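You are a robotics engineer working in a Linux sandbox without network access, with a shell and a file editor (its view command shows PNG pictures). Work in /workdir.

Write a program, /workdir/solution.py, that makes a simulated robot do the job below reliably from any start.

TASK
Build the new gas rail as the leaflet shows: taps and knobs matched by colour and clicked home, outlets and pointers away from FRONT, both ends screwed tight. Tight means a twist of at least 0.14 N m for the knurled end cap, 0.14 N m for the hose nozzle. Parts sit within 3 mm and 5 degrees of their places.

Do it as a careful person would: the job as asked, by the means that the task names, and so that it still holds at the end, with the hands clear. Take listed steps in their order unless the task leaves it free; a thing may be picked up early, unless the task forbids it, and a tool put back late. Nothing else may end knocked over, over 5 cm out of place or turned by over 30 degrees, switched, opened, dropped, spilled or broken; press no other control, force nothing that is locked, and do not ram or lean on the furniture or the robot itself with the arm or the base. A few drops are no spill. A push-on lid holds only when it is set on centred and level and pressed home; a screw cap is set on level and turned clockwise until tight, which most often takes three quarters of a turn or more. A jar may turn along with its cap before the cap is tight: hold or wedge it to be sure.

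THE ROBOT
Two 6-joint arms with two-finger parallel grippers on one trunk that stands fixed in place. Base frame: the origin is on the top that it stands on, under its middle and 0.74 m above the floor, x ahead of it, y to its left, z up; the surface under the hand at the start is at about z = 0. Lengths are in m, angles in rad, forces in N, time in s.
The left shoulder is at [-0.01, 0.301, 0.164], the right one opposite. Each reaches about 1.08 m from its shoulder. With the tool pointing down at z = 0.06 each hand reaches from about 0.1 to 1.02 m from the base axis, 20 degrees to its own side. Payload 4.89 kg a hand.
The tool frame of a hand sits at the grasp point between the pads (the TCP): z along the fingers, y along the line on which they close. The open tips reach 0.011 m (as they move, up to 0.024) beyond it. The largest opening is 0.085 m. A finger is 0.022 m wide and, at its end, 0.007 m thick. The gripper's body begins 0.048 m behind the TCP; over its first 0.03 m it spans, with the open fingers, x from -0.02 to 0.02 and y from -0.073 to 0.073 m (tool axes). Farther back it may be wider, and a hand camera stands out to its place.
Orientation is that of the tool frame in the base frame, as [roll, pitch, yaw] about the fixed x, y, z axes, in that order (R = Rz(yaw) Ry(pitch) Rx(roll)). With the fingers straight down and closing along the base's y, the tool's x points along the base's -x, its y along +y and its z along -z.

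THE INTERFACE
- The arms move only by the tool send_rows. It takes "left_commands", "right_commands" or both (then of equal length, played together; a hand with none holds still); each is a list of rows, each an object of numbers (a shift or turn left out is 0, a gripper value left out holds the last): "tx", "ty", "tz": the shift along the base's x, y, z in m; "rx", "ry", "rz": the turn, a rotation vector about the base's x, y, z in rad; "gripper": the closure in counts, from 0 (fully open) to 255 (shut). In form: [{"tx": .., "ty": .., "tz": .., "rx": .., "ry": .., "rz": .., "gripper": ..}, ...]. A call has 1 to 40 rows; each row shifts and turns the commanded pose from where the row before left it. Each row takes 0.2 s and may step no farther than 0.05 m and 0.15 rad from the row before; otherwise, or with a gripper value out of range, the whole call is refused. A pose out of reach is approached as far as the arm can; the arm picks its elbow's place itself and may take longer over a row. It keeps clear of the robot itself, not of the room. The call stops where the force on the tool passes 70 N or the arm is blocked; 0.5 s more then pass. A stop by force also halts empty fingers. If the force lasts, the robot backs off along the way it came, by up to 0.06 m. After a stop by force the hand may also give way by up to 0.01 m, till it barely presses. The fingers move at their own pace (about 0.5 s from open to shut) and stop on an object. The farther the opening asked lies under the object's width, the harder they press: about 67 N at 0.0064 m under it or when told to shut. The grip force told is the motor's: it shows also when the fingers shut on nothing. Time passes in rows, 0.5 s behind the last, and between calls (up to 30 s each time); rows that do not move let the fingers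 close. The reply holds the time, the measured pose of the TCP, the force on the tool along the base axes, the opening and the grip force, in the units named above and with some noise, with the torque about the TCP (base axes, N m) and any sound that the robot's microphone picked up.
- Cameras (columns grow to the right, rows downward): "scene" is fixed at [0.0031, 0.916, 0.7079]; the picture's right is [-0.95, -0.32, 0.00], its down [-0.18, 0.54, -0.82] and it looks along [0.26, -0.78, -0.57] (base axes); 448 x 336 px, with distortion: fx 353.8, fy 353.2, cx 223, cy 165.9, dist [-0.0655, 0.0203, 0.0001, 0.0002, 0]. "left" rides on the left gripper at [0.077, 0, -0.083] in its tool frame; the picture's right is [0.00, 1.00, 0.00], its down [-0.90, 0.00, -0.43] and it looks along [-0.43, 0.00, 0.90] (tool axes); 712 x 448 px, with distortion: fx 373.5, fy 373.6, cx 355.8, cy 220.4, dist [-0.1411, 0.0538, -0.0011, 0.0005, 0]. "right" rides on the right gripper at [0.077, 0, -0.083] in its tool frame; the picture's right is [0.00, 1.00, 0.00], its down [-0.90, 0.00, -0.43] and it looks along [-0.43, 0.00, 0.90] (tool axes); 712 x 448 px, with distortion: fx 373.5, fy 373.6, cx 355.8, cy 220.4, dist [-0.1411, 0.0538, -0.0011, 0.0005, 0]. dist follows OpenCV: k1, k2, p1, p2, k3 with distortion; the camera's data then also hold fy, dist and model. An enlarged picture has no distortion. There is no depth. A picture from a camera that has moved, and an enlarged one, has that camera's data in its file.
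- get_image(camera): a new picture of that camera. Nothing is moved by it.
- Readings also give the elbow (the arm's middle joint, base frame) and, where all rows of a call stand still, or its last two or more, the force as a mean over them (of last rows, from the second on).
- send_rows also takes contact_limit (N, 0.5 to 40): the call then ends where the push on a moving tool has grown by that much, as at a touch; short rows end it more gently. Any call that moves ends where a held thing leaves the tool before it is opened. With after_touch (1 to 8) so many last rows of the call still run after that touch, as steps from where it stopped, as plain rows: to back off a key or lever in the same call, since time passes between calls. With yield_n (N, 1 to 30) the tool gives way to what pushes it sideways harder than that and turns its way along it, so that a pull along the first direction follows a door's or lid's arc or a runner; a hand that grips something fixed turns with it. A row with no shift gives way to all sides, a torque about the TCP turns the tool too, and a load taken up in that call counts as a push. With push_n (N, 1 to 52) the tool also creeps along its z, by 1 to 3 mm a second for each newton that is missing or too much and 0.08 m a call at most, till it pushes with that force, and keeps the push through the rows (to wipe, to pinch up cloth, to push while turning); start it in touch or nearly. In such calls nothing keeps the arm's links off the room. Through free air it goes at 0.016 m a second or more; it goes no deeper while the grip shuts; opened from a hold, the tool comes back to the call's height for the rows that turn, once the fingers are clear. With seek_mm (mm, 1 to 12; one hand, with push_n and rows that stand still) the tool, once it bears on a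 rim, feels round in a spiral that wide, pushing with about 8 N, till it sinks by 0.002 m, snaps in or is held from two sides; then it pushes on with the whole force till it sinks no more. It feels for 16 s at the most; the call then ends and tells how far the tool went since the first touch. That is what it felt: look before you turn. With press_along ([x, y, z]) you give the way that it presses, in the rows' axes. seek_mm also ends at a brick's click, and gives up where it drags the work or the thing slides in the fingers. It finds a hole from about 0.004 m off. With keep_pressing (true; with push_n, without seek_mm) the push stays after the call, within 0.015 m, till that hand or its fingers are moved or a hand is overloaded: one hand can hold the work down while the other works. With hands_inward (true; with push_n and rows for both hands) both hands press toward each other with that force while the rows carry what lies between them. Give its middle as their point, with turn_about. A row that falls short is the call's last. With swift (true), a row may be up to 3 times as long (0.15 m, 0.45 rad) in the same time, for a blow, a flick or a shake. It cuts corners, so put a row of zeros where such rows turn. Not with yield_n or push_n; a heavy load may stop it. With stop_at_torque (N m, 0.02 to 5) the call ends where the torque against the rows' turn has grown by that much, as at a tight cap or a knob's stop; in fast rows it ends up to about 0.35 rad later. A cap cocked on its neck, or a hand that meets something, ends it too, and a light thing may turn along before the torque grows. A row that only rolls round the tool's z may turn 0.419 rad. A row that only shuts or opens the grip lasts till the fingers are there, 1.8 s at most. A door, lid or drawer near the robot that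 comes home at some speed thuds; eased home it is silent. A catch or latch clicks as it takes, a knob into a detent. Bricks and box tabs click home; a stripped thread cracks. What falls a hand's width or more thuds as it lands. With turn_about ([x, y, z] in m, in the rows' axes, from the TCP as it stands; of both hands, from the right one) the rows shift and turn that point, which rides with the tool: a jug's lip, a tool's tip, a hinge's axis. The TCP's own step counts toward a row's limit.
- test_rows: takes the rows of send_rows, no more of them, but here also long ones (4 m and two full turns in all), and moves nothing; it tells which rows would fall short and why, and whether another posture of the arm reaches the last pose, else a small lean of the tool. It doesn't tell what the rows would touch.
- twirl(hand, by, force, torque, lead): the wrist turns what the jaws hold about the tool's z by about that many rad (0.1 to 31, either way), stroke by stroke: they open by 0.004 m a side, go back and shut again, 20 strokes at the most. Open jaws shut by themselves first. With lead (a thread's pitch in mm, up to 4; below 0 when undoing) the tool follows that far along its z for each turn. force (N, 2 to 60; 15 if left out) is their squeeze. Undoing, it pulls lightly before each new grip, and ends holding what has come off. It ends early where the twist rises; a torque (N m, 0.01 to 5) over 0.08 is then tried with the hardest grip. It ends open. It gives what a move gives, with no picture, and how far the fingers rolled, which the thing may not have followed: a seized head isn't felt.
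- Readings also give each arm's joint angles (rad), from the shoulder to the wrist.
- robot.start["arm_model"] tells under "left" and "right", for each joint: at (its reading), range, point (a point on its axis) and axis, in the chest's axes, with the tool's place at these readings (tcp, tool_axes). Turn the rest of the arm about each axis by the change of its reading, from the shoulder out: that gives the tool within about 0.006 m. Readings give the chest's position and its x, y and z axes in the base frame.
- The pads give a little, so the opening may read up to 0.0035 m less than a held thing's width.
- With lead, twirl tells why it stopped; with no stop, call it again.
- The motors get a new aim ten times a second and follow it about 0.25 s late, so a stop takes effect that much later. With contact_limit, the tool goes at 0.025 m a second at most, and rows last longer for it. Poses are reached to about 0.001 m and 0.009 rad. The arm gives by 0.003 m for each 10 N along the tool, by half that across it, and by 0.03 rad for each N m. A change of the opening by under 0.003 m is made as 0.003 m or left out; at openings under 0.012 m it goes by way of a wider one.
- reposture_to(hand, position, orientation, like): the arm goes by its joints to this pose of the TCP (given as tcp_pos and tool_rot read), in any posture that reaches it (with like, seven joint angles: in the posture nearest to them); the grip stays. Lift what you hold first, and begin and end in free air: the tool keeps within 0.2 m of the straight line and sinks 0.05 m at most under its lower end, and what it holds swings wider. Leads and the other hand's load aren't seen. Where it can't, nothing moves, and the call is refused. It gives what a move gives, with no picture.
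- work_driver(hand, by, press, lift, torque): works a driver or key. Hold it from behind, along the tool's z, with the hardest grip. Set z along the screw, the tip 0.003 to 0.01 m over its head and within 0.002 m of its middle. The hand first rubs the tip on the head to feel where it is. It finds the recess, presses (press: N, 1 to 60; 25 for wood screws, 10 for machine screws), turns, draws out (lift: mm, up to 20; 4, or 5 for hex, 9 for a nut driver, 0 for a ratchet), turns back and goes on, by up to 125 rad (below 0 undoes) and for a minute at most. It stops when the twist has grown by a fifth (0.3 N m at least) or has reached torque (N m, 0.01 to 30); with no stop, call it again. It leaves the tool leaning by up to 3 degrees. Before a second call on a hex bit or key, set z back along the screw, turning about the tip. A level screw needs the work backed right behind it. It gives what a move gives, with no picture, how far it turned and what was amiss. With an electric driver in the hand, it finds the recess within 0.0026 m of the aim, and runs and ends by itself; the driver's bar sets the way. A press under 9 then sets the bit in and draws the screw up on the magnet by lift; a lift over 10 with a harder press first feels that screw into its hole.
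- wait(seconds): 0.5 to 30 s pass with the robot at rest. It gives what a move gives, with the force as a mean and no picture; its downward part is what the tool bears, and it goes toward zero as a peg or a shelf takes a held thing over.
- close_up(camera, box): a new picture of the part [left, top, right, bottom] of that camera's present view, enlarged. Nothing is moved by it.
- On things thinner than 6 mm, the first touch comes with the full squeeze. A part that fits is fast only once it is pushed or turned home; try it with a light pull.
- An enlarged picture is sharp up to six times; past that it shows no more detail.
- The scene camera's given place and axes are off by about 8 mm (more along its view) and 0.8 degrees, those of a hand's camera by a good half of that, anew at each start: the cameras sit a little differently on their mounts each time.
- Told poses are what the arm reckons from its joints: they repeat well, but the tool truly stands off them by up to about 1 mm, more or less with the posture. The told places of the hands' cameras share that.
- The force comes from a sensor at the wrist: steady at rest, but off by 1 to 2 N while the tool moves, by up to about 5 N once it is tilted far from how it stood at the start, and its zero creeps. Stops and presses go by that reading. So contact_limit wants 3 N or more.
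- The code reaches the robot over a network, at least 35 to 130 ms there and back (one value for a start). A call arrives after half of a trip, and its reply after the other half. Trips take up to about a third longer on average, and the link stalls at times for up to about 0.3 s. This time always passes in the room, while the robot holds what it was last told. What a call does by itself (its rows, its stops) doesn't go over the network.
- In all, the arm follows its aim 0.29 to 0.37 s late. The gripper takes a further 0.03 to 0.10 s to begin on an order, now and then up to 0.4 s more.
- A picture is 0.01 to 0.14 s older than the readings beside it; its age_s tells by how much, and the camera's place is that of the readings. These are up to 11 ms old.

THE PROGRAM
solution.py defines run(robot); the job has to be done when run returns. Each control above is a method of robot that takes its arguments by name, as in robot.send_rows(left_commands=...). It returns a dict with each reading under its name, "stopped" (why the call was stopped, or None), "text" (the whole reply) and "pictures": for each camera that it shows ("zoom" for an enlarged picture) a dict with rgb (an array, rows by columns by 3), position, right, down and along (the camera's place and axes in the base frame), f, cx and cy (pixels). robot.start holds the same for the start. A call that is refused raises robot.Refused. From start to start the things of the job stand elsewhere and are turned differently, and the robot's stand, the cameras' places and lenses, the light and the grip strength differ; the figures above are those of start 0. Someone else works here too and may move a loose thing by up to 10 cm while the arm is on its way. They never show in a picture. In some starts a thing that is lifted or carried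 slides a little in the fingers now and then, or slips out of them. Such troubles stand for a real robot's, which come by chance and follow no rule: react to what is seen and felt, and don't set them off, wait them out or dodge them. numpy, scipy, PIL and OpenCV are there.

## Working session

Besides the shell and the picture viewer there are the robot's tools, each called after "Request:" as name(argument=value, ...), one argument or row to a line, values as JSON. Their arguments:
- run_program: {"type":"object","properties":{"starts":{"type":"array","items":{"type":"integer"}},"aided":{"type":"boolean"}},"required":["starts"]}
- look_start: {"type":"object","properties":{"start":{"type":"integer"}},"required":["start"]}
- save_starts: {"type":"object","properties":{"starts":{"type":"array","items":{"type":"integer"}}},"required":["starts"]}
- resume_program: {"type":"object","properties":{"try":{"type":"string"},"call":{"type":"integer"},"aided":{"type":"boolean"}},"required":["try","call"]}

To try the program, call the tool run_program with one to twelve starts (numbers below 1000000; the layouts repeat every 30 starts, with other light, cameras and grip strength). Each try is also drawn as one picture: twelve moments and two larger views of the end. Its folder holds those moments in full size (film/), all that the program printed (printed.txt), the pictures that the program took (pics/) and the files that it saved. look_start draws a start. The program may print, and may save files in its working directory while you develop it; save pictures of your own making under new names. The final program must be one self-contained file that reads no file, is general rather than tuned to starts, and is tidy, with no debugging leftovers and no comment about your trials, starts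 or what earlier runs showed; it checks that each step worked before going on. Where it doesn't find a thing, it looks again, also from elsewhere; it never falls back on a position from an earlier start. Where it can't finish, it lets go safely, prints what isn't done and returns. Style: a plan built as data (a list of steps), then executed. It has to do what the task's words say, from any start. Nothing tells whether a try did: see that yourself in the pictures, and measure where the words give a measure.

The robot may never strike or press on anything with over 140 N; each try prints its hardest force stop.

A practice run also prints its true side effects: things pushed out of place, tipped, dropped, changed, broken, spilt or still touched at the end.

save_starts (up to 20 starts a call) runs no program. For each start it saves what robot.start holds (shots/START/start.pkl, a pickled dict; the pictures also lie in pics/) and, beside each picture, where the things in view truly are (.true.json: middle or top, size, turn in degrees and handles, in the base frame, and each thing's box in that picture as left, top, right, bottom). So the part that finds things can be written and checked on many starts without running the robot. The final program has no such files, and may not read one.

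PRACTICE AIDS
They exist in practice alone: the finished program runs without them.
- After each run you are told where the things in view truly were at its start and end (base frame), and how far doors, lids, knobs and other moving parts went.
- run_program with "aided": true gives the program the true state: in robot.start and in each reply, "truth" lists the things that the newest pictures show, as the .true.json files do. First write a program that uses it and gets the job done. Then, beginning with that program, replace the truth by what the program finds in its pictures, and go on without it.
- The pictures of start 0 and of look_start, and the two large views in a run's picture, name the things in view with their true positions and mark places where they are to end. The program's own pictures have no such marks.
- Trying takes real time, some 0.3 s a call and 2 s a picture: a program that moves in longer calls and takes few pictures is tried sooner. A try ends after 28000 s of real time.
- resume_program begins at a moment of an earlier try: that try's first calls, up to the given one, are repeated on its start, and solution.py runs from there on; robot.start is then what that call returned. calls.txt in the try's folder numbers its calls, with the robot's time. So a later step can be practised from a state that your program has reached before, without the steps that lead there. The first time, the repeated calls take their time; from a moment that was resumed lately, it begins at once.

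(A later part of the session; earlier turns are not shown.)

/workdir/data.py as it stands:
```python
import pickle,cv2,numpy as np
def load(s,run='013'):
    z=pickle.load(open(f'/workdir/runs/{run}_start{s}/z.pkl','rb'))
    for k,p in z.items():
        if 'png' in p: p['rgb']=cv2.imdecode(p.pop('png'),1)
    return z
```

```bash
cd /workdir && cat src/p4* src/p5*
```

```text
# ---------------------------------------------------------------- arms

OPEN = 0.0852
RELEASE_GAP = 0.012
GIVE = np.array([0.15, 0.15, 0.3]) * MM    # how far the arm gives for each newton
STILL = np.zeros((1, 6))


class Setback(Exception):
    """Something did not go as planned; the step may be tried again."""


def step_between(before, after):
    return np.r_[after[:3, 3] - before[:3, 3], turn_between(before, after)]


def divided(step, longest=0.045, widest=0.14):
    count = int(max(norm(step[:3]) / longest, norm(step[3:]) / widest)) + 1
    return np.tile(step / count, (count, 1))


class Arm:
    """One arm with its gripper and camera."""

    def __init__(self, robot, side):
        self.robot, self.side, self.reading = robot, side, robot.start
        model = robot.start['arm_model'][side]
        chest = frame(robot.start['chest position'], np.transpose(robot.start['chest axes']))
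        axes, pivots, self.zero, self.limits = (np.array(model[key])[norm(model['axis'], axis=1) > 0.5]
                                                for key in ('axis', 'point', 'at', 'range'))
        self.axes, self.pivots = unit(axes @ chest[:3, :3].T), apply(chest, pivots)
        self.tool = chest @ frame(model['tcp'], Rotation.from_matrix(np.transpose(model['tool_axes'])).as_matrix())
        self.base = self.pivots[0] * [1, 1, 0]
        self.camera = Camera()
        self.eye = inv(self.pose) @ View(robot.start['pictures'][side], self.camera).told
        self.load = None    # the held thing, in the tool's frame
        self.span = 0       # its width between the pads
        self.clicked = False

    def read(self, name):
        return np.array(self.reading[f'{self.side}_{name}'], float)

    @property
    def pose(self):
        return frame(self.read('tcp_pos'), Rotation.from_euler('xyz', self.read('tool_rot')).as_matrix())

    @property
    def opening(self):
        return float(self.read('gripper_width'))

    @property
    def gripping(self):
        return self.read('finger_force') > 5

    @property
    def force(self):
        return self.read('ft_force')

    @property
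    def roll(self):
        return self.read('joint angles')[-1]

    def links(self, joints):
        """For a stack of joint angles, how each link has moved from the model's posture."""
        moves = [np.eye(4)]
        for pivot, axis, change in zip(self.pivots, self.axes, (joints - self.zero).T):
            rotation = turn(np.outer(change, axis))
            moves.append(moves[-1] @ frame(pivot - rotation @ pivot, rotation))
        return np.stack(moves[1:], 1)

    def joint_places(self, links):
        return np.einsum('njab,jb->nja', links[..., :3, :3], self.pivots) + links[..., :3, 3]

    def solve(self, poses):
        """Joint angles for a stack of tool poses, and how far each posture keeps from the joints' ends."""
        def bearing(pose):
            wrist = pose[..., :3, 3] - 0.24 * pose[..., :3, 2] - self.base
            return np.arctan2(wrist[..., 1], wrist[..., 0])

        joints = np.tile(self.zero, (len(poses), 1))
        joints[:, 0] += (bearing(poses) - bearing(self.tool)) * self.axes[0, 2]
        for _ in range(14):
            links = self.links(joints)
            tools = links[:, -1] @ self.tool
            axes = np.einsum('njab,jb->nja', links[..., :3, :3], self.axes)
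            error = np.c_[poses[:, :3, 3] - tools[:, :3, 3], 0.3 * (poses[:, :3, 2] - tools[:, :3, 2])]
            slopes = np.dstack([np.cross(axes, tools[:, None, :3, 3] - self.joint_places(links)),
                                0.3 * np.cross(axes, tools[:, None, :3, 2])])[:, :5]
            change = np.linalg.solve(slopes @ slopes.swapaxes(1, 2) + 1e-4 * np.eye(5), slopes @ error[..., None])[..., 0]
            joints[:, :5] += change / np.maximum(1, abs(change).max(1, keepdims=True) / 0.4)
        now, wanted = tools[:, :3, 0], poses[:, :3, 0]
        roll = joints[:, 5] + np.arctan2((np.cross(now, wanted) * axes[:, 5]).sum(1), (now * wanted).sum(1))
        joints[:, 5] = (roll + np.pi) % (2 * np.pi) - np.pi
        leeway = np.c_[joints - self.limits[:, 0], self.limits[:, 1] - joints, joints[:, 2] - 0.2, np.sin(joints[:, 4]) - 0.1]
        return joints, np.where(norm(error, axis=1) < 2 * MM, leeway.min(1), -1)

    def balls(self, joints, opening, load=None):
        """Centres and radii of balls round the hand, what it holds, the wrist and the forearm."""
        links, hand = self.links(joints), hand_balls(opening)
        if load:
            hand = np.vstack([hand, np.pad(apply(load.pose, load.kind.shape.points[::7]), ((0, 0), (0, 1)))])
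        elbow, forearm, wrist = self.joint_places(links).swapaxes(0, 1)[2:5]
        arm = np.stack([wrist, forearm, 0.7 * forearm + 0.3 * elbow], 1)
        return np.hstack([apply(links[:, -1] @ self.tool, hand[:, :3]), arm]), np.r_[hand[:, 3], 0.065, 0.065, 0.055]

    def rows(self, steps):
        return {f'{self.side}_commands': [dict(zip(('tx', 'ty', 'tz', 'rx', 'ry', 'rz'), map(float, step))) for step in steps]}

    def allows(self, poses):
        """Whether the robot finds the way through these poses clear of itself."""
        steps = [step_between(*pair) for pair in zip([self.pose, *poses], poses)]
        return 'short' not in self.robot.test_rows(**self.rows(steps))['text']

    def send(self, steps, opening=None, **limits):
        """Runs the steps; returns why they were stopped, if they were."""
        for first in range(0, len(steps), 40):
            rows = self.rows(steps[first:first + 40])
            if opening is not None and not self.load:
                rows[f'{self.side}_commands'][0]['gripper'] = round(255 * (1 - float(np.clip(opening / OPEN, 0, 1))))
            self.reading = self.robot.send_rows(**rows, **limits)
            self.clicked |= 'snap' in str(self.reading.get('heard'))
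            if self.load and self.opening < self.span - 0.005:
                name, self.load = self.load.kind.name, None
                raise Setback(f'the {name} slipped out of the fingers')
            if self.reading['stopped']:
                return self.reading['stopped']
        return None

    def follow(self, *legs, opening=None):
        """Moves through free air along legs of poses, with a pause after each leg."""
        steps, here = [], self.pose
        for leg in legs:
            for pose in leg:
                steps.append(divided(step_between(here, pose)))
                here = pose
            steps.append(STILL)
        stop = self.send(np.vstack(steps), opening)
        if stop or norm(step_between(self.pose, here) / np.repeat([0.005, 0.04], 3)) > 1:
            raise Setback(f'the {self.side} hand did not get to its place ({stop})')

    def move(self, pose, opening=None):
        self.follow([pose], opening=opening)

    def home_in(self, pose):
        """Goes to a pose, and makes up for the joints' sticking."""
        for _ in range(3):
            self.move(pose)
            if norm(self.pose[:2, 3] - pose[:2, 3]) < 0.4 * MM:
                return

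    def rise(self, by):
        self.move(shifted(self.pose, by * Z))

    def lower(self, by, pace=0.002):
        """Goes down until it touches something; returns how far it went."""
        start = self.pose[2, 3]
        self.send(divided(np.r_[-by * Z, 0, 0, 0], pace), contact_limit=6)
        return start - self.pose[2, 3]

    def give_way(self, idle, push=0):
        """Moves so that the tool bears no side force and presses down with about so many newtons."""
        self.send([np.r_[(self.force - idle - push * Z) * GIVE, 0, 0, 0]])

    def grip(self, opening):
        self.send(STILL, opening)

    def let_go(self):
        self.load = None
        self.grip(self.opening + RELEASE_GAP)

    def nearest(self, poses):
        """The one of these tool poses that takes the least turning."""
        return min(poses, key=lambda pose: norm(turn_between(self.pose, pose)))

    def overhead(self, position, heading=0):
        """The tool's pose that makes its camera look straight down from a position."""
        rotation = turn(heading * DEG * Z) @ DOWN @ align(self.eye[:3, 2], Z)
        return frame(position - rotation @ self.eye[:3, 3], rotation)

    def picture(self, point=None, half=0.04):
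        """A view by the hand's camera, enlarged round a point if one is given."""
        if point is None:
            return View(self.robot.get_image(camera=self.side)['pictures'][self.side], self.camera)
        plain, seen = self.robot.start['pictures'][self.side], apply(inv(self.pose @ self.eye @ self.camera.mount), point)
        pixel = cv2.projectPoints(seen[None], np.zeros(3), np.zeros(3), lens_matrix(plain), np.array(plain['dist']))[0].ravel()
        whole = np.array(plain['rgb'].shape[1::-1])
        size = whole * np.clip(2 * half * plain['f'] / seen[2] / whole[1], 1 / 6, 1)
        corner = np.clip(pixel - size / 2, 0, whole - size)
        box = [int(edge) for edge in np.r_[corner, corner + size]]
        return View(self.robot.close_up(camera=self.side, box=box)['pictures']['zoom'], self.camera)


# ---------------------------------------------------------------- grips

LOOK_FROM = 0.09    # the height above a grip from which the hand looks at it
STEEPEST = 66 * DEG    # the most that the hand leans
FAN = dome((90, 24), (60, 12), (30, 8), (0, 1))


class Obstacles:
    """Convex solids, each taken to reach down to the table: what clears them can also be lifted straight off."""

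    def __init__(self, solids, heading):
        self.fan = np.float32(FAN @ heading.T)
        self.extents = np.float32([(solid @ self.fan.T).max(0) for solid in solids])

    def room(self, centres, radii, margin):
        """For each set of balls: below 0 if it comes within the margin, 1 if it has ample room at its sides."""
        ample = np.float32(0.0003 + 0.008 * norm(FAN[:, :2], axis=1))
        reach = np.float32(centres) @ self.fan.T - np.float32(radii + margin)[:, None]
        result, nearest = np.ones(len(centres)), reach.min(0)
        for extent in self.extents:
            near = ((nearest - extent) / ample).max(1) < 1
            if near.any():
                result = np.minimum(result, ((reach[:, near] - extent) / ample).max(2).min(1))
        return result


@dataclass(eq=False)
class Grip:
    """A way to take a thing."""
    arm: Arm
    tool: np.ndarray
    load: Thing    # the thing in the tool's frame
    width: float
    opening: float
    cost: float
    stopover: np.ndarray = None    # poses at which the thing is to be set down, if it can't go straight to its seat


def slant(hold):
    """The angle between a held part's axis and the fingers."""
    return np.arccos(np.clip(-hold[..., 2, 2], -1, 1))


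def closings(thing, handle):
    """The directions, about level, along which the fingers can close on a handle."""
    axis = thing.pose[:3, 2]
    if handle.closing != 'round':
        directions = [axis if handle.closing == 'ends' else thing.pose[:3, 1]]
    elif abs(axis[2]) > 0.98:
        directions = (thing.pose @ spins(24)[:12])[:, :3, 1]
    else:
        directions = [unit(np.cross(Z, axis))]
    return [side * direction for direction in directions for side in (1, -1) if abs(direction[2]) < 0.6]


def holds(thing, handle):
    """Ways to close the fingers on a handle: their costs, the tool's poses and the thing's poses in the tool."""
    poses, directions, tip = [thing.pose], closings(thing, handle), finger_reach(handle.width)
    if not directions:
        return []
    if thing.kind is SWITCH:
        poses.append(thing.pose @ frame(2 * SWITCH.shape.middle, turn(np.pi * Y)))
    poses, closing, lean, offset, depth = map(np.array, zip(*product(
        poses, directions, range(-60, 61, 10), (-8, -4, 0, 4, 8), np.arange(1, 18, 1.5))))
    down = unit(np.cross(np.cross(Z, closing), closing))
    rotation = turn(closing * (lean * DEG)[:, None]) @ np.dstack([np.cross(closing, down), closing, down])
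    tools = frame(apply(poses, handle.patch).mean(1), rotation)
    tools = tools @ frame(np.outer(offset * MM, X) + np.outer(depth * MM - tip, Z))
    held = inv(tools) @ poses
    x, _, z = np.moveaxis(apply(held, handle.patch), -1, 0)
    covered = (ramp(abs(x), 0.0115, 0.009) * ramp(z, tip, tip - MM)).mean(1)
    pad = np.array(list(product((-0.011, 0.011), [0], (tip, tip - 0.03))))
    above = apply(inv(held), pad)[..., 2].min(1) > handle.patch[:, 2].min() - 0.2 * MM
    outermost = handle.closing == 'ends' or handle.width > np.ptp(thing.kind.body[:, 1]) - 0.002
    camera_low = 0.2 * (lean < -15) + 0.8 * (held[:, 0, 2] < -0.25)
    cost = 2.5 * (1 - covered) + (offset / 12) ** 2 + (lean / 70) ** 2 + (slant(held) / (55 * DEG)) ** 2 + camera_low
    good = (covered > 0.4) & (above | (outermost & (slant(held) > STEEPEST)))
    return [(cost[i] + handle.cost, tools[i], held[i], handle.width) for i in np.flatnonzero(good)]


def strain(arm, tools, opening, obstacles):
    """The cost of each of these tool poses for the arm; infinite where it can't go there from above."""
    (joints, leeway), (_, leeway_above) = arm.solve(tools), arm.solve(shifted(tools, LOOK_FROM * Z))
    leeway = np.minimum(leeway, leeway_above)
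    room = obstacles.room(*arm.balls(joints, opening), 2.5 * MM)
    crowding = ramp(norm(tools[:, :2, 3] - arm.base[:2] * [1, -1], axis=1), 0.25, 0.1)    # near the other arm's foot
    cost = 1 - room + 0.5 * ramp(leeway, 0.5, 0.1) + 0.04 * abs(joints[:, 5] - arm.roll) + 2 * crowding
    return np.where((room > 0) & (leeway > 0.1), cost, np.inf)


def handy(goals, load):
    """The tool's poses that bring a load to these goals with the fingers neither too flat nor one under the other."""
    tools = goals @ inv(load.pose)
    return tools[(tools[:, 2, 2] < -np.cos(STEEPEST)) & (abs(tools[:, 2, 1]) < 0.15)]


def grips(arms, thing, obstacles, preferred):
    """Grips that clear the obstacles, roughly best first, one for each arm, handle and direction."""
    ways = sorted((way for handle in thing.kind.handles for way in holds(thing, handle)), key=itemgetter(0))
    given = set()
    for first in range(0, len(ways), 300):
        batch, found = ways[first:first + 300], []
        for width, arm, (gap, risk) in product({way[3] for way in batch}, arms, ((0.016, 0), (0.008, 0.4))):
            costs, tools, held, _ = map(np.array, zip(*(way for way in batch if way[3] == width)))
            costs += strain(arm, tools, width + gap, obstacles) + risk + 0.5 * (arm is not preferred)
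            found += [Grip(arm, tools[i], Thing(thing.kind, held[i]), width, width + gap, costs[i])
                      for i in np.flatnonzero(costs < np.inf)]
        for grip in sorted(found, key=lambda grip: grip.cost):
            direction = grip.arm.side, grip.width, *grip.tool[:3, :3].round(2).flat, *grip.load.pose[:3, 2].round(2)
            if direction not in given:
                given.add(direction)
                yield grip
```

```bash
cd /workdir && cat src/p6* 
```

```text
# ---------------------------------------------------------------- the job

SEARCH_SPOTS = [(0.43, 0.03), (0.43, -0.12), (0.43, 0.18), (0.33, 0.03), (0.52, 0.03)]    # in the base frame
SURVEY_SPOTS = dict(right=[(0.05, -0.22), (-0.08, -0.2)], left=[(0.05, 0.1), (0.05, 0.37)])    # on the board
FURTHER_SPOTS = dict(right=[(0.1, -0.35), (0.1, -0.08), (-0.05, -0.33), (-0.1, -0.05)], left=[(0.1, 0.25), (-0.06, 0.15), (0.1, 0)])
TIGHT = 0.18    # N m, with a margin over the 0.14 that is asked


class Job:
    """The robot at the bench, and what it knows of the work."""

    def __init__(self, robot):
        self.arms = {side: Arm(robot, side) for side in ('left', 'right')}
        self.arm = None      # the arm at work; the other one is parked
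        self.rail = self.board = None
        self.loose = []      # the parts that have been seen lying about
        self.filled = []     # the seats that have their part
        self.fastened = set()
        self.stands = {}     # where in the rack each tap was seen standing
        self.seat = None     # the seat that is being filled
        self.taken = None    # the grip by which the held part was taken

    # ------------------------------------------------------------ moving about

    def built(self, but=None):
        return [(seat.kind.shape, seat.pose(self.rail)) for seat in self.filled if seat is not but]

    def obstacles(self, but=None):
        posts = [arm.base + lathe((78, 0), (78, 235)) for arm in self.arms.values()] + [lathe((65, 0), (65, 900))]
        if self.board is None:
            return Obstacles(posts + [block((-900, -900, 0), (900, 900, 150))], np.eye(3))
        things = [(BOARD, self.board), (RAIL, self.rail), *self.built(but)]
        things += [(thing.kind.shape, thing.pose) for thing in self.loose if thing is not but]
        solids = [apply(pose, solid) for shape, pose in things for solid in shape.solids]
        return Obstacles(posts + solids + [apply(self.board, solid) for solid in SURROUNDINGS], self.board[:3, :3])

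    def route(self, goal, opening):
        """The lowest clear way to a pose: straight up, across, and straight down. None if there is none."""
        arm, obstacles = self.arm, self.obstacles()
        for height in np.arange(0.06, 0.45, 0.02):
            ends = np.array([shifted(pose, max(0, height - pose[2, 3]) * Z) for pose in (arm.pose, goal)])
            joints, leeway = arm.solve(ends)
            length = max(norm(ends[1, :3, 3] - ends[0, :3, 3]) / 0.04, abs(joints[1] - joints[0]).max() / 0.11)
            path = np.linspace(*joints, 3 * min(int(length) + 1, 34) + 1)
            if leeway.min() > 0 and obstacles.room(*arm.balls(path, opening, arm.load), 0.012).min() > 0:
                return [ends[0], *(arm.links(path[3:-1:3])[:, -1] @ arm.tool if len(path) > 4 else []), ends[1], goal]
        return None

    def travel(self, goal, opening=None, then=()):
        """Goes to a pose if there is a way there, and on to the poses that are to follow; says whether it did."""
        arm = self.arm
        poses = self.route(goal, max(arm.opening, opening or 0))
        if poses is None or not arm.allows([*poses, *then]):
            return False
        if poses[0][2, 3] > arm.pose[2, 3] + 0.002:
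            arm.move(poses[0])
        arm.follow(poses[1:-1], poses[-1:], opening=opening)
        return True

    def go_above(self, tools, height, opening=None, but=None):
        """Goes to a height over the best of these tool poses; returns that pose."""
        costs = strain(self.arm, tools, opening or self.arm.opening + RELEASE_GAP, self.obstacles(but))
        for i in np.argsort(costs)[:12]:
            if costs[i] < np.inf and self.travel(shifted(tools[i], height * Z), opening, [tools[i]]):
                return tools[i]
        raise Setback(f'the {self.arm.side} hand has no clear way')

    def park(self, arm):
        place = frame(arm.base * [1, 0.7, 0] + [0.24, 0, 0.62], DOWN)
        if norm(arm.pose[:3, 3] - place[:3, 3]) > 0.02:
            self.arm = arm
            if not self.travel(place, OPEN):
                raise Setback(f'the {arm.side} arm cannot be parked')

    def use(self, arm):
        for other in self.arms.values():
            if other is not arm:
                self.park(other)
        self.arm = arm
        return arm

    # ------------------------------------------------------------ looking

    def look(self, point=None, half=0.04, behind=()):
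        """A view that leaves out what lies behind the fingers and behind some other things."""
        arm = self.arm
        return arm.picture(point, half).hide([(hand_shape(arm.opening), arm.pose), *behind])

    def look_at_rail(self):
        arm = self.arm
        return self.look(behind=[(arm.load.kind.shape, arm.pose @ arm.load.pose)] if arm.load else [])

    def look_at_bench(self, point=None):
        return self.look(point, 0.05, [(MANIFOLD, self.rail), *self.built()])

    def find_rail(self):
        for x, y in SEARCH_SPOTS:
            if self.travel(self.arm.overhead(np.array([x, y, 0.47])), None if self.arm.load else OPEN):
                view = self.look_at_rail()
                merit, pose = search_rail(view)
                if merit > 0.28:
                    self.rail = pose
                    return view
        raise Setback('the rail is not to be seen')

    def set_up(self, side):
        """Finds the rail and the board, and calibrates this hand's camera on them."""
        arm = self.use(self.arms[side])
        views = [self.find_rail()]
        self.board = self.rail
        for heading, y in ((70, 0.06), (0, 0), (-70, -0.06)):
            if self.travel(self.rail @ frame([0, y, 0.22], turn(heading * DEG * Z) @ DOWN)):
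                views.append(self.look_at_rail())
        self.rail, misfit = calibrate(views, self.rail, arm.picture(), arm.pose)
        if len(views) < 4 or misfit > 1:
            arm.camera.mount = frame()
            raise Setback(f'the {side} camera could not be calibrated')
        view = views[0].hide([(RAIL, self.rail)])
        self.board = refine(view, BOARD, slide(view, BOARD, self.rail, 20, 2.5)[1], [9, 9, .1, .1, .1, 2], (5, 4, 3, 2, 2))
        balance_colours(view, self.board)

    def check_rail(self):
        """Measures the loose rail anew, with the parts on it, from where the hand is; returns the fit's score."""
        shape = assembly([(RAIL, frame()), *((seat.kind.shape, seat.pose(frame())) for seat in self.filled)])
        merit, pose = fit_rail(self.look_at_rail(), shape, self.rail, 1.5, (3, 2, 1.5, 1, 0.7, 0.5))
        if merit > 0.3:
            self.rail = pose
        return merit

    def hover(self, seat, tools, height, opening=None):
        """Goes over a seat, wherever the rail may have got to; the tool's poses are given in the seat's frame."""
        self.go_above(seat.pose(self.rail) @ tools, height, opening, but=seat)
        if self.check_rail() < 0.5:
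            self.find_rail()
            self.go_above(seat.pose(self.rail) @ tools, height, opening, but=seat)
            self.check_rail()

    def terrain(self, points):
        """The height of the surface under each point."""
        heights = np.zeros(len(points))
        for pose, solid in ((self.board, BOARD.solids[0]), (self.board, BOARD.solids[1]), (self.rail, RAIL.solids[0])):
            heights[(abs(apply(inv(pose), points) - solid.mean(0)) < np.ptp(solid, axis=0) / 2)[:, :2].all(1)] = solid[:, 2].max()
        return heights

    def identify(self, point, kinds):
        """Takes a close look at a point; notes and returns the part that lies there, if any."""
        thing = recognise(self.look_at_bench(point), kinds, point, self.terrain, self.seat and self.seat.kind)
        if thing is None or thing.score < SEEN:
            return None
        twins = [other for other in self.loose if norm(other.middle - thing.middle) < 0.02]
        if any(other.score > thing.score for other in twins):
            return None
        self.loose = [other for other in self.loose if other not in twins] + [thing]
        if thing.kind.family == 'tap' and thing.upright and thing.score > SURE:
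            self.stands.setdefault(thing.kind, thing.pose)
        return thing

    def scan(self, spot):
        """Looks down from over a spot of the board, and brings the list of loose parts up to date."""
        if not self.travel(self.arm.overhead(apply(self.board, np.r_[spot, 0.42])), OPEN):
            return
        view = self.look_at_bench()
        found = blobs(view)

        def at(thing, pixel):
            return norm(view.pixels(thing.middle) - pixel) < 25 * view.scale(thing.middle)

        self.loose = [thing for thing in self.loose if not view.shows(thing.middle) or any(at(thing, pixel) for pixel, _ in found)]
        for pixel, shares in found:
            point = view.ground(pixel, 0.022)
            x, y, _ = apply(inv(self.board), point)
            on_bench = x < 0.175 and -0.41 < y < 0.475 and point[0] > 0.02
            near = view.shows(point) and angle(view.pose[:3, 3] - point, Z) < 35 * DEG
            if on_bench and near and suspects(shares) and not any(at(thing, pixel) and thing.score > SURE for thing in self.loose):
                self.identify(point, suspects(shares))

    def survey(self, side):
        self.use(self.arms[side])
        for spot in SURVEY_SPOTS[side]:
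            self.scan(spot)

    def find(self, kind):
        """The likeliest loose part of this kind; looks round the bench for it if none is known."""
        def best():
            return max((thing for thing in self.loose if thing.kind is kind), key=lambda thing: thing.score, default=None)

        sides = sorted(self.arms, key=lambda side: self.arms[side] is not self.arm)
        for side, spot in ((side, spot) for side in sides for spot in SURVEY_SPOTS[side] + FURTHER_SPOTS[side]):
            if best() and best().score > LIKELY:
                break
            for thing in self.loose:
                if thing.kind.family == kind.family:    # it may have been taken for one of another colour
                    thing.score = min(thing.score, SURE)
            self.use(self.arms[side])
            self.scan(spot)
        if best() is None:
            raise Setback(f'no {kind.name} is to be seen')
        return best()

    def look_again(self, thing):
        self.loose.remove(thing)
        seen = self.identify(thing.middle, [kind for kind in KINDS if kind.family == thing.kind.family])
        if seen is None or seen.kind is not thing.kind:
            raise Setback(f'the {thing.kind.name} is not where it was seen')
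        return seen

    def check_load(self):
        """Measures how the part lies in the fingers."""
        arm, load = self.arm, self.arm.load
        view = self.look(apply(arm.pose, load.middle), 0.042)
        merit, pose = fit_held(view, load.kind.shape, arm.pose @ load.pose, arm.pose[:3, :3])
        if merit < LIKELY:
            raise Setback(f'the {load.kind.name} is not seen in the fingers')
        load.pose = inv(arm.pose) @ pose

    # ------------------------------------------------------------ taking and putting

    def stopovers(self, thing):
        """Sets of poses at which a part may be set down to be taken anew: standing, nearly so, or lying handily."""
        kind, others = thing.kind, [other.middle for other in self.loose if other is not thing]
        spots = [self.board @ frame([-0.1, y, 0.012]) for y in (0, 0.06, -0.06, 0.12, -0.12)]
        spot = max(spots, key=lambda spot: min([0.1] + [norm(spot[:3, 3] - other) for other in others]))

        def laid(headings, tilt):
            poses = (headings[:, None] @ frame(rotation=turn(tilt * Y)) @ spins(24)).reshape(-1, 4, 4)
            return spot @ shifted(poses, -np.outer(apply(poses, kind.shape.points)[..., 2].min(1), Z))

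        if kind.family != 'tap':
            yield spot @ spins(24)
            yield laid(spins(12), kind.steady)
        elif kind in self.stands:
            yield self.stands[kind] @ spins(24)
        yield laid(spins(4)[1::2], np.pi / 2)

    def choose(self, thing, seat):
        """The best grip by which the part can get to its seat, or else to a better place."""
        obstacles = self.obstacles(but=thing)
        direct = [seat.pose(self.rail) @ seat.spins] if thing.kind.round or thing.upright else []
        options = grips(self.arms.values(), thing, obstacles, self.arm)
        for goals in [*direct, *self.stopovers(thing)]:
            (options, untried), refusals = tee(options), 0
            for grip in untried:
                ends = handy(goals, grip.load)
                if len(ends) and strain(grip.arm, ends, grip.width + RELEASE_GAP, obstacles).min() < np.inf:
                    self.use(grip.arm)
                    poses = self.route(shifted(grip.tool, LOOK_FROM * Z), grip.opening)
                    if poses and grip.arm.allows([*poses, grip.tool]):
                        grip.stopover = None if direct and goals is direct[0] else goals
                        return grip
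                    refusals += 1
                    if refusals > 40:
                        break
        raise Setback(f'there is no way to take the {thing.kind.name}')

    def take(self, seat):
        """Picks up a part for this seat."""
        thing = self.find(seat.kind)
        grip = self.choose(thing, seat)
        for _ in range(3):
            self.travel(shifted(grip.tool, LOOK_FROM * Z), grip.opening)
            thing = self.look_again(thing)
            grip = self.choose(thing, seat)
            if norm(grip.arm.pose[:2, 3] - grip.tool[:2, 3]) < 0.025:
                break
        arm = grip.arm
        if not self.travel(shifted(grip.tool, 0.035 * Z), grip.opening):
            raise Setback(f'there is no way to the {thing.kind.name}')
        self.loose.remove(thing)
        self.descend(grip.tool)
        arm.grip(0)
        if abs(arm.opening - grip.width) > 0.003:
            raise Setback(f'the fingers did not close on the {thing.kind.name}')
        miss = (grip.tool[:3, 3] - arm.pose[:3, 3]) @ arm.pose[:3, :3] * [1, 0, 1]
        arm.load, arm.span, self.taken = Thing(thing.kind, shifted(grip.load.pose, miss)), arm.opening, grip

    def descend(self, tool):
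        """Lowers the open hand to a pose below it."""
        arm, idle = self.arm, self.arm.force
        for _ in range(3):
            arm.lower(arm.pose[2, 3] - tool[2, 3], 0.005)
            if arm.pose[2, 3] < tool[2, 3] + 0.0015:
                return
            if norm(arm.force - idle) > 3:
                break
        raise Setback('the fingers met something on their way down')

    def sink(self, goals, depth, proud=0):
        """Lines the held part up by sight and lowers it to the nearest goal; says whether it went in by the depth."""
        arm = self.arm
        self.check_load()
        tool = arm.nearest(goals @ inv(arm.load.pose))

        def height():
            return arm.pose[2, 3] - tool[2, 3]

        arm.move(shifted(tool, (depth + 0.009) * Z))
        arm.home_in(shifted(tool, (depth + 0.004) * Z))
        idle, arm.clicked = arm.force, False
        arm.lower(height() - proud + 0.003)
        inside = max(depth, height()) - 0.005
        if height() > inside:
            arm.send(np.repeat(STILL, 3, 0), push_n=8, seek_mm=4, press_along=[0, 0, -1])
        if height() > inside:
            arm.rise(depth + 0.02 - height())
            return False
        for _ in range(3):
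            arm.give_way(idle, 1)
            if height() > proud + 0.0025:
                arm.lower(height() - proud)
        return True

    def set_down(self, goals):
        arm = self.arm
        for _ in range(3):
            self.go_above(handy(goals, arm.load), 0.032)
            if self.sink(goals, 0.012):
                self.loose.append(Thing(arm.load.kind, arm.pose @ arm.load.pose, SURE))
                arm.let_go()
                return
        raise Setback(f'the {arm.load.kind.name} cannot be set down')

    def insert(self, seat):
        arm, kind = self.arm, seat.kind
        depth = kind.entry - kind.home
        for _ in range(3):
            self.hover(seat, seat.spins @ inv(arm.load.pose), depth + 0.02)
            if self.sink(seat.pose(self.rail) @ seat.spins, depth, kind.proud):
                arm.load = None
                self.filled.append(seat)
                return
        raise Setback(f'the {kind.name} does not go onto its seat')

    def put_on(self, seat):
        """Brings a part to its seat, by way of other places if it has to be turned upright first."""
        if self.seat is seat and seat not in self.filled and not self.arm.load and self.examine(seat)[0] > SURE:
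            self.filled.append(seat)    # it fell onto its seat
        self.seat = seat
        for _ in range(5):
            if seat in self.filled:
                return
            if not self.arm.load:
                self.take(seat)
            if self.taken.stopover is None:
                self.insert(seat)
            else:
                self.set_down(self.taken.stopover)
        raise Setback(f'the {seat.kind.name} cannot be turned upright')

    # ------------------------------------------------------------ fastening

    def examine(self, seat):
        """Lets go and looks at a seat from above; returns a score, and the pose of its part in the seat's frame."""
        arm, kind = self.arm, seat.kind
        if arm.gripping:
            arm.let_go()
        self.hover(seat, seat.top_grips, 0.06, kind.width + RELEASE_GAP)
        home = seat.pose(self.rail)
        view = self.look(apply(home, kind.shape.middle), 0.042)
        guesses = [shifted(home, z * MM * Z) for z in (0, 2.5, 5, 10)]
        merit, pose = polish(view, kind.shape, guesses, [0.5, 0.5, 3, 2, 2, 6])
        return merit, inv(home) @ pose

    def measure(self, seat):
        """The pose, in the seat's frame, of the part that has been put there."""
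        merit, pose = self.examine(seat)
        if merit < SEEN:
            self.filled.remove(seat)
            self.fastened.discard(seat)
            raise Setback(f'the {seat.kind.name} is not on its seat')
        return pose

    def regrip(self, seat):
        """Puts the open fingers round a seated part, from straight above."""
        proud = np.clip(self.measure(seat)[2, 3], 0, seat.kind.proud)
        tool = self.arm.nearest(shifted(seat.pose(self.rail), proud * Z) @ seat.top_grips)
        self.arm.move(shifted(tool, 0.03 * Z))
        self.descend(tool)
        self.arm.home_in(tool)

    def click(self, seat):
        """Presses a seated part straight down, harder and harder, until it clicks."""
        arm = self.arm
        if seat in self.fastened:
            return
        if not arm.gripping or angle(arm.pose[:3, 2], -Z) > 15 * DEG:
            self.regrip(seat)
            arm.grip(0)
        idle = arm.force
        for _ in range(20):
            push = arm.force[2] - idle[2]
            if arm.clicked or push > 60:
                break
            arm.give_way(idle, push + 6)
        for _ in range(2):
            arm.give_way(idle)
        if not arm.clicked:
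            raise Setback(f'the {seat.kind.name} does not click home')
        self.fastened.add(seat)

    def screw(self, seat):
        """Turns a seated part clockwise, stroke by stroke, until it resists; then tightens it with the hardest grip."""
        arm, width = self.arm, seat.kind.width
        if seat in self.fastened:
            return
        self.regrip(seat)
        lowest = (seat.pose(self.rail) @ seat.top_grips)[0, 2, 3] - 0.001
        sense = np.sign(arm.axes[-1, 2])

        def twist(by, pace, sink=0, **limits):
            steps = divided(np.r_[0, 0, 0, -by * arm.pose[:3, 2]], widest=pace)
            return arm.send(np.vstack([np.r_[-sink * Z, 0, 0, 0], steps]), **limits)

        def wind_back():
            arm.grip(width + 0.009)
            twist(2.8 - sense * arm.roll, 0.41)

        for stroke in range(7):
            wind_back()
            arm.grip(width - 0.002)
            resists = twist(-5.6, 0.41, np.clip(arm.pose[2, 3] - lowest, 0, 0.0012), stop_at_torque=0.1)
            if resists or stroke > 2:
                if sense * arm.roll < -1.5:
                    wind_back()
                arm.grip(0)
                twist(-1.2, 0.1, stop_at_torque=1.35 * TIGHT)
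                if abs(arm.read('ft_torque')[2]) > TIGHT:
                    self.fastened.add(seat)
                    return
        raise Setback(f'the {seat.kind.name} does not get tight')

    def inspect(self, seat):
        """Checks by sight that a part is home and straight; a switch's play on the spindle blurs its height."""
        kind, pose = seat.kind, self.measure(seat)
        error = angle(pose[:3, 2], Z) if kind.round else norm(turn_between(frame(), pose))
        if error > 5 * DEG or abs(pose[2, 3]) > (0.005 if kind is SWITCH else 0.003):
            self.fastened.discard(seat)
            raise Setback(f'the {kind.name} is not home and straight')

    # ------------------------------------------------------------ setbacks

    def let_go_safely(self):
        """Puts a held part back where it came from, and opens the hand."""
        arm = self.arm
        if arm.load:
            self.go_above(self.taken.tool[None], 0.02)
            idle = arm.force
            arm.lower(0.023)
            arm.give_way(idle)
        if arm.gripping:
            arm.let_go()

    def recover(self):
        self.let_go_safely()
        if self.board is not None:
            x, y, _ = apply(inv(self.board), self.arm.pose[:3, 3])
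            self.scan((np.clip(x + 0.05, -0.08, 0.08), np.clip(y, -0.3, 0.3)))

    def stand_clear(self, _=None):
        self.let_go_safely()
        for arm in self.arms.values():
            self.park(arm)
```

```bash
cd /workdir && cat src/p7* dev.py && sed -n 95,112p src/p3_vision.py
```

```text
# ---------------------------------------------------------------- the plan

@dataclass
class Step:
    title: str
    subject: object
    actions: tuple


SCREWED = Job.put_on, Job.screw, Job.inspect
CLICKED = Job.put_on, Job.click, Job.inspect
PLAN = [
    *(Step(f'look over the bench with the {side} hand', side, (Job.set_up, Job.survey)) for side in ('right', 'left')),
    Step('screw on the hose nozzle', Seat(NOZZLE, STUD_Y['nozzle']), SCREWED),
    Step('screw on the end cap', Seat(CAP, STUD_Y['cap']), SCREWED),
    *(Step(f'click in the {colour} tap', Seat(TAPS[colour], y), CLICKED) for colour, y in SOCKET_Y.items()),
    *(Step(f'set a switch on the {colour} tap', Seat(SWITCH, y), (Job.put_on, Job.inspect)) for colour, y in SOCKET_Y.items()),
    *(Step(f'click on the {colour} knob', Seat(KNOBS[colour], y), CLICKED) for colour, y in SOCKET_Y.items()),
]
ATTEMPTS = 7


def attempt(robot, job, actions, *subject):
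    """Does the actions in turn; says whether they all went through."""
    try:
        for action in actions:
            action(job, *subject)
    except (Setback, robot.Refused) as setback:
        print(f'Setback: {setback}')
        return False
    return True


def carry_out(robot, job, step):
    for _ in range(ATTEMPTS):
        if attempt(robot, job, step.actions, step.subject):
            return True
        attempt(robot, job, [Job.recover])
    return False


def run(robot):
    job, left_to_do = Job(robot), list(PLAN)
    while left_to_do and carry_out(robot, job, left_to_do[0]):
        left_to_do.pop(0)
    attempt(robot, job, [Job.stand_clear])
    print('Not done: ' + '; '.join(step.title for step in left_to_do) if left_to_do else 'The gas rail is built.')
"""Development wrapper: logs to log.txt and saves overlays; main.py stays clean."""
import os; os.environ['OMP_NUM_THREADS']='1'; os.environ['OPENBLAS_NUM_THREADS']='1'
import sys,time,functools,traceback,importlib.util,pickle
import numpy as np, cv2
cv2.setNumThreads(1)
spec=importlib.util.spec_from_file_location('main','/workdir/main.py'); m=importlib.util.module_from_spec(spec); sys.modules['main']=m; spec.loader.exec_module(m)
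np.set_printoptions(precision=1,suppress=True,linewidth=200)
S=dict(t=0,n=0,job=None,k=0,truth=None,depth=0,bad=0,calls=0)
MAXBAD,MAXT,MAXCPU=8,1900,420
class Abort(BaseException): pass
LOG=open('log.txt','w')
def log(*a): print(f"{S['t']:6.1f} #{S['calls']}",' '*S['depth'],*a,file=LOG,flush=True)
def P(p): return f"{p[:3,3]*1e3} tilt{m.angle(p[:3,2],m.Z)/m.DEG:.0f} z>{np.arctan2(p[1,2],p[0,2])/m.DEG:.0f} x>{np.arctan2(p[1,0],p[0,0])/m.DEG:.0f}"
_vi=m.View.__init__
def vi(v,p,c): _vi(v,p,c); v.picture=p
m.View.__init__=vi
def draw(v,shape,pose,name,**extra):
    im=np.ascontiguousarray(v.rgb[...,::-1]).copy()
    if shape is not None:
        px=v.outline(shape,pose)[1]
        for u in px[m.sample(v.free,px)>0]: cv2.circle(im,tuple((u*16).round().astype(int)),14,(255,0,255),-1,cv2.LINE_AA,4)
    S['k']+=1; f=f"o{S['k']:03d}_{name.replace(' ','_')}"; cv2.imwrite(f+'.jpg',im,[1,80])
    p=dict(v.picture); p['png']=cv2.imencode('.png',p.pop('rgb'))[1]
    j=S['job']; a=j.arm
    pickle.dump(dict(p=p,mount=v.camera.mount,tint=v.camera.tint,free=np.packbits(v.free),pose=pose,rail=j.rail,board=j.board,tool=a.pose,opening=a.opening,truth=S['truth'],**extra),open(f+'.pkl','wb'))
    return f[:4]
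class Proxy:
    def __init__(s,r): s._r=r; s.start=r.start; s.Refused=r.Refused
    def __getattr__(s,name):
        def f(**k):
            if S['t']>MAXT or S['bad']>MAXBAD or time.process_time()>MAXCPU: raise Abort()
            r=getattr(s._r,name)(**k); S['t']=r.get('time',S['t']); S['calls']+=1
            if name=='send_rows':
                h='left' if 'left_commands' in k else 'right'; rows=k[h+'_commands']
                d=np.array([[x.get(c,0) for c in('tx','ty','tz','rx','ry','rz')] for x in rows]).sum(0)
                log('.',h[0],len(rows),d[:3]*1e3,f'{np.linalg.norm(d[3:]):.2f}',rows[0].get('gripper',''),' '.join(f'{a[:4]}={b}' for a,b in k.items() if 'comm' not in a and 'along' not in a),'->',np.array(r[h+'_tcp_pos'])*1e3,'F',np.array(r[h+'_ft_force']),'Tz',r[h+'_ft_torque'][2],'w',round(r[h+'_gripper_width']*1e3,1),round(r[h+'_finger_force']),'q',round(r[h+'_joint angles'][-1],2),r.get('heard') or '',(r['stopped'] or '').split('hand): ')[-1].split('; the commanded')[0][:110])
            elif name=='test_rows':
                if 'short' in r['text']: log('oracle',r['text'][:200])
            if r.get('truth'): S['truth']=r['truth']['things'] if isinstance(r['truth'],dict) else r['truth']
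            return r
        return f
def wrap(owner,name,after=None,before=None):
    fn=getattr(owner,name)
    @functools.wraps(fn)
    def g(*a,**k):
        if before: log(*before(*a,**k))
        S['depth']+=1; t0=time.process_time()
        try: r=fn(*a,**k)
        finally: S['depth']-=1
        if after: log(*after(r,*a,**k),f'{time.process_time()-t0:.1f}s')
        return r
    setattr(owner,name,g)
_ji=m.Job.__init__
def ji(j,r): _ji(j,r); S['job']=j
m.Job.__init__=ji
def tr(p):
    if not S['truth']: return ''
    t=min((t for t in S['truth'] if 'centre' in t),key=lambda t:np.linalg.norm(t['centre']-p)); return f"TRUE {t['name'][:12]} {(t['centre']-p)*1e3} y{t.get('yaw')} t{t.get('tilt')}" if np.linalg.norm(t['centre']-p)<.03 else 'JUNK'
def ident(t,v,kinds,point,_,wanted):
    f=draw(v,t and t.kind.shape,t and t.pose,'id',kinds=[k.name for k in kinds],point=point,wanted=wanted and wanted.name,kind=t and t.kind.name,score=t and t.score)
    return ('ID',t.kind.name,f'{t.score:.2f}',t.middle*1e3,P(t.pose).split('] ')[1],len(kinds),f,tr(t.middle)) if t else ('ID none',point*1e3,len(kinds),f,tr(point))
wrap(m,'recognise',ident)
_pol=m.polish
def pol(v,shape,guesses,*a,**k):
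    r=_pol(v,shape,guesses,*a,**k)
    who=sys._getframe(1).f_code.co_name
    if who!='fits':
        g=guesses[0]; ax=a[1] if len(a)>1 else np.eye(3); kind=[x.name for x in m.KINDS if x.shape is shape][0]
        log('FIT',who,kind,f'{r[0]:.2f}','d',(m.apply(r[1],shape.middle)-m.apply(g,shape.middle))@ax*1e3,m.turn_between(g,r[1])@ax/m.DEG,draw(v,shape,r[1],who,guess=g,kind=kind,score=r[0]))
    return r
m.polish=pol
def held(r,v,shape,g,ax):
    kind=[x.name for x in m.KINDS if x.shape is shape][0]; d=m.departure(shape,g,r[1],ax)
    return 'FIT','check_load',kind,f'{r[0]:.2f}','d',d[:3],d[3:],draw(v,shape,r[1],'check_load',guess=g,kind=kind,score=r[0])
wrap(m,'fit_held',held)
wrap(m,'fit_rail',lambda r,v,sh,g,*a:('RAIL',f'{r[0]:.2f}',r[1][:3,3]*1e3,(r[1][:3,3]-g[:3,3])*1e3,f'{np.arctan2(r[1][1,0],r[1][0,0])/m.DEG:.2f}',draw(v,sh,r[1],'rail',guess=g) if r[0]<.55 else ''))
wrap(m,'calibrate',lambda r,v,g,*a:('CAL',len(v),P(r[0]),f'{r[1]:.2f}',v[0].camera.mount[:3,3]*1e3,m.turn_between(np.eye(4),v[0].camera.mount)/m.DEG))
wrap(m.Job,'choose',lambda g,job,t,seat:('GRIP',t.kind.name,g.arm.side,f'cost {g.cost:.1f} lean {m.angle(g.tool[:3,2],-m.Z)/m.DEG:.0f} slant {m.slant(g.load.pose)/m.DEG:.0f} open {g.opening*1e3:.0f}','tool',g.tool[:3,3]*1e3,'hold',g.load.middle*1e3,g.load.pose[:3,2].round(2).tolist(),'stopover',g.stopover is not None and len(g.stopover)))
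def nm(x): return x.kind.name if isinstance(x,m.Seat) else x if isinstance(x,str) else np.array(x)*1e3 if isinstance(x,tuple) else ''
for n in('set_up','put_on','screw','click','inspect','recover','insert','set_down','scan','regrip'):
    wrap(m.Job,n,before=lambda job,*a,n=n:('==',n,*[nm(x) for x in a]))
for st in m.PLAN: st.actions=tuple(getattr(m.Job,a.__name__) for a in st.actions)
def _print(*a): S['bad']+=1; log('!!',*a); print(f"{S['t']:.0f}",*a)
m.print=_print
def run(robot):
    try: m.run(Proxy(robot))
    except Abort: log('!! ABORT'); print('ABORT')
    except Exception: log('!!',traceback.format_exc()); raise
    finally: log('!! cpu',round(time.process_time()))
        tones = red - green, green - blue, (red + green + blue) / 3
        grey = cv2.GaussianBlur(sum(cv2.split(self.roots)) / 3, (0, 0), 1)
        busy = cv2.GaussianBlur(cv2.magnitude(cv2.Sobel(grey, -1, 1, 0), cv2.Sobel(grey, -1, 0, 1)) / 8, (0, 0), 2)
        return [tone - np.float32(tint) for tone, tint in zip(tones, self.camera.tint)] + [busy]

    def colour(self, name, reach=0):
        """How well each pixel, or the best one within reach of it, passes a test."""
        if (name, reach) not in self.maps:
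            self.maps[name, reach] = cv2.dilate(TESTS[name](*self.tones), np.ones((2 * reach + 1,) * 2))
        return self.maps[name, reach]

    def grain(self, blur, spread=0):
        """The direction of the edges at each pixel, as the cosine and sine of twice its angle."""
        key = max(0.5, 2 ** (round(2 * np.log2(blur + 0.1)) / 2)), max(0.7, round(spread))
        if key not in self.maps:
            image = cv2.GaussianBlur(self.smooth, (0, 0), key[0])
            gx, gy = (cv2.Sobel(image, -1, *order, scale=(key[0] + 1) / 8) for order in ((1, 0), (0, 1)))
            xx, xy, yy = (cv2.GaussianBlur(sum(cv2.split(a * b)), (0, 0), key[1]) for a, b in ((gx, gx), (gx, gy), (gy, gy)))
```

```bash
cd /workdir && cat ed.py rep.py od.py dv.py ov.py; grep -B2 -h "slipped out" runs/01[4-7]*/log.txt | cut -c1-230; grep -l "slipped out" runs/*/log.txt
```

```text
def sub(f,a,b):
    f='/workdir/src/'+f+'.py' if '.' not in f else f
    s=open(f).read(); assert s.count(a)==1,(f,a,s.count(a)); open(f,'w').write(s.replace(a,b))
def between(f,a,b,new):
    f='/workdir/src/'+f+'.py' if '.' not in f else f
    s=open(f).read(); assert s.count(a)==1,(a,s.count(a)); i=s.index(a); j=s.index(b,i) if b else len(s); open(f,'w').write(s[:i]+new+s[j:])
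"""Short report of run logs: python rep.py 016"""
import sys,glob,re
import numpy as np
for d in sorted(sum((glob.glob(f'/workdir/runs/{a}*') for a in sys.argv[1:]),[])):
    try: L=open(d+'/log.txt').read().split('\n')
    except Exception: print(d,'no log'); continue
    print('=====',d.split('/')[-1])
    junk=[];orc=0;seek=[];ctx=''
    for l in L:
        s=l.strip()
        if '==' in s: ctx=s.split('==')[1].strip()
        if '!!' in s or s.startswith(('File','Trace')) or re.match(r'\w+Error',s): print('  ',s[:170])
        elif ' ID ' in s:
            m=re.search(r'ID (\w+ \w+) (0\.\d\d)',s)
            if m:
                sc=float(m[2])
                if 'JUNK' in s and sc>.2: junk.append((sc,m[1],re.search(r'o\d\d\d',s)[0]))
                elif 'JUNK' not in s and .2<sc<.45: print('  ',s[:170])
        elif ' FIT ' in s:
            m=re.search(r'(0\.\d\d) d \[(.*?)\] \[(.*?)\]',s); sc=float(m[1]); dd=np.array(m[2].split(),float); rr=np.array(m[3].split(),float)
            if sc<.45 or abs(rr).max()>(9 if 'check' in s else 3) or ('check' in s and abs(dd).max()>4) or (ctx.startswith('inspect') and abs(dd).max()>2): print('  ',s[:150],'|',ctx)
        elif ' RAIL ' in s:
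            m=re.search(r'RAIL (0\.\d\d) \[.*?\] \[(.*?)\]',s)
            if not ctx.startswith('set_up') and (float(m[1])<.5 or abs(np.array(m[2].split(),float)).max()>2): print('  ',s[:120],'|',ctx)
        elif 'oracle' in s: orc+=1
        elif 'seek' in s: seek.append(s.split()[0]+' '+ctx)
    print('   junk',sorted(junk)[::-1][:4],'oracle',orc,'seek',seek)
"""Offline access to saved overlays."""
from dv import *
def get(f):
    d=pickle.load(open(f,'rb')); p=d['p']; p['rgb']=cv2.imdecode(p.pop('png'),1)
    cam=Camera(); cam.mount,cam.tint=d['mount'],d['tint']; v=View(p,cam)
    v.free=np.unpackbits(d['free'])[:v.free.size].reshape(v.free.shape); d['view']=v; return d
def files(run,*ks): return [glob.glob(f'/workdir/runs/{run}/o{int(k):03d}_*.pkl')[0] for k in ks]
BY={k.name:k for k in KINDS}
def plain_for(run,d):
    """The plain picture taken from the same place as a saved overlay."""
    for f in sorted(glob.glob(f'/workdir/runs/{run}/pics/*[lr]*t.json')):
        if 'true' not in f and norm(np.array(json.load(open(f))['position'])-d['p']['position'])<3e-4: return View(pic(f[:-5]+'.png'),d['view'].camera)
import os; os.environ['OMP_NUM_THREADS']='1'; os.environ['OPENBLAS_NUM_THREADS']='1'
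from main import *
import main
cv2.setNumThreads(1)
from data import load
from sheet import sheet
import pickle,time,json,sys,glob
np.set_printoptions(precision=1,suppress=True,linewidth=170)
def draw(v,shape,pose,im=None,col=(255,0,255),spots=False):
    if im is None: im=np.ascontiguousarray(v.rgb[...,::-1]).copy()
    px=v.outline(shape,pose)[1]
    for u in px[sample(v.free,px)>0]: cv2.circle(im,tuple((u*16).round().astype(int)),14,col,-1,cv2.LINE_AA,4)
    if spots:
        for n,us in shape.surfaces(apply(inv(pose),v.pose[:3,3]),pose[2,:3]):
            for u in v.pixels(apply(pose,us)): cv2.circle(im,tuple((u*16).round().astype(int)),14,(255,255,0),-1,cv2.LINE_AA,4)
    return im
def crop(v,im,X,mm=45):
    c=v.pixels(X); h=int(mm*v.scale(X)); w=int(h*712/448)
    return cv2.getRectSubPix(im,(2*w,2*h),tuple(map(float,c)))
def truth(p,name): return [t for t in p['truth'] if name in t['name']]
def fake(rail,board=None):
    j=object.__new__(Job); j.rail=rail; j.board=rail if board is None else board; return j
def pic(f):
    p=json.load(open(f[:-4]+'.json')); p['rgb']=cv2.imread(f)[...,::-1].copy(); return p
def tool_of(v):
    return v.told@inv(frame([.077,0,-.083],turn(Y*-25.6*DEG)@np.array([[0,-1,0],[1,0,0],[0,0,1.]])))
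STARTS=[2,7,13,19,22,24,25,26]
import sys,glob,cv2
from sheet import sheet
d=glob.glob(f'/workdir/runs/{sys.argv[1]}*')[0] if '/' not in sys.argv[1] else sys.argv[1]
fs=[glob.glob(f'{d}/o{int(k):03d}_*.jpg')[0] for k in sys.argv[2:]]
n=len(fs); cols=1 if n==1 else 2 if n<=4 else 3 if n<=9 else 4
sheet([cv2.imread(f) for f in fs],'/workdir/v/a.png',cols=cols,w=712 if n<=4 else 520 if n<=9 else 400,names=[f.split('/')[-1][:-4] for f in fs])
 141.6 #87    . l 3 [ 0.   0.  75.4] 0.00   -> [506.4 203.9 120.6] F [ 0.   0.6 -1. ] Tz -0.01 w 26.8 66 q 2.46  
 143.8 #88    . l 36 [-234.4 -107.9  -56.2] 3.80   -> [452.3 165.4 123.5] F [0.3 0.2 0.4] Tz -0.02 w 0.0 52 q 1.59  the held thing left the tool
 143.8 #88  !! Setback: the hose nozzle slipped out of the fingers
--
 610.2 #418   == insert blue knob
 611.5 #420    . r 2 [ 0.   0.  26.1] 0.00   -> [ 396.3 -259.    79.6] F [-0.3  0.4  0.1] Tz 0.0 w 0.0 49 q 1.38  the held thing left the tool
 611.5 #420  !! Setback: the blue knob slipped out of the fingers
--
 362.8 #276   == insert green tap
 364.0 #278    . l 4 [  0.    0.  124.4] 0.00   -> [361.8 280.9 179.5] F [0.9 0.8 0.3] Tz -0.01 w 0.0 45 q 1.6  the held thing left the tool
 364.0 #278  !! Setback: the green tap slipped out of the fingers
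runs/016_start0/log.txt
runs/016_start2/log.txt
runs/017_start20/log.txt
```

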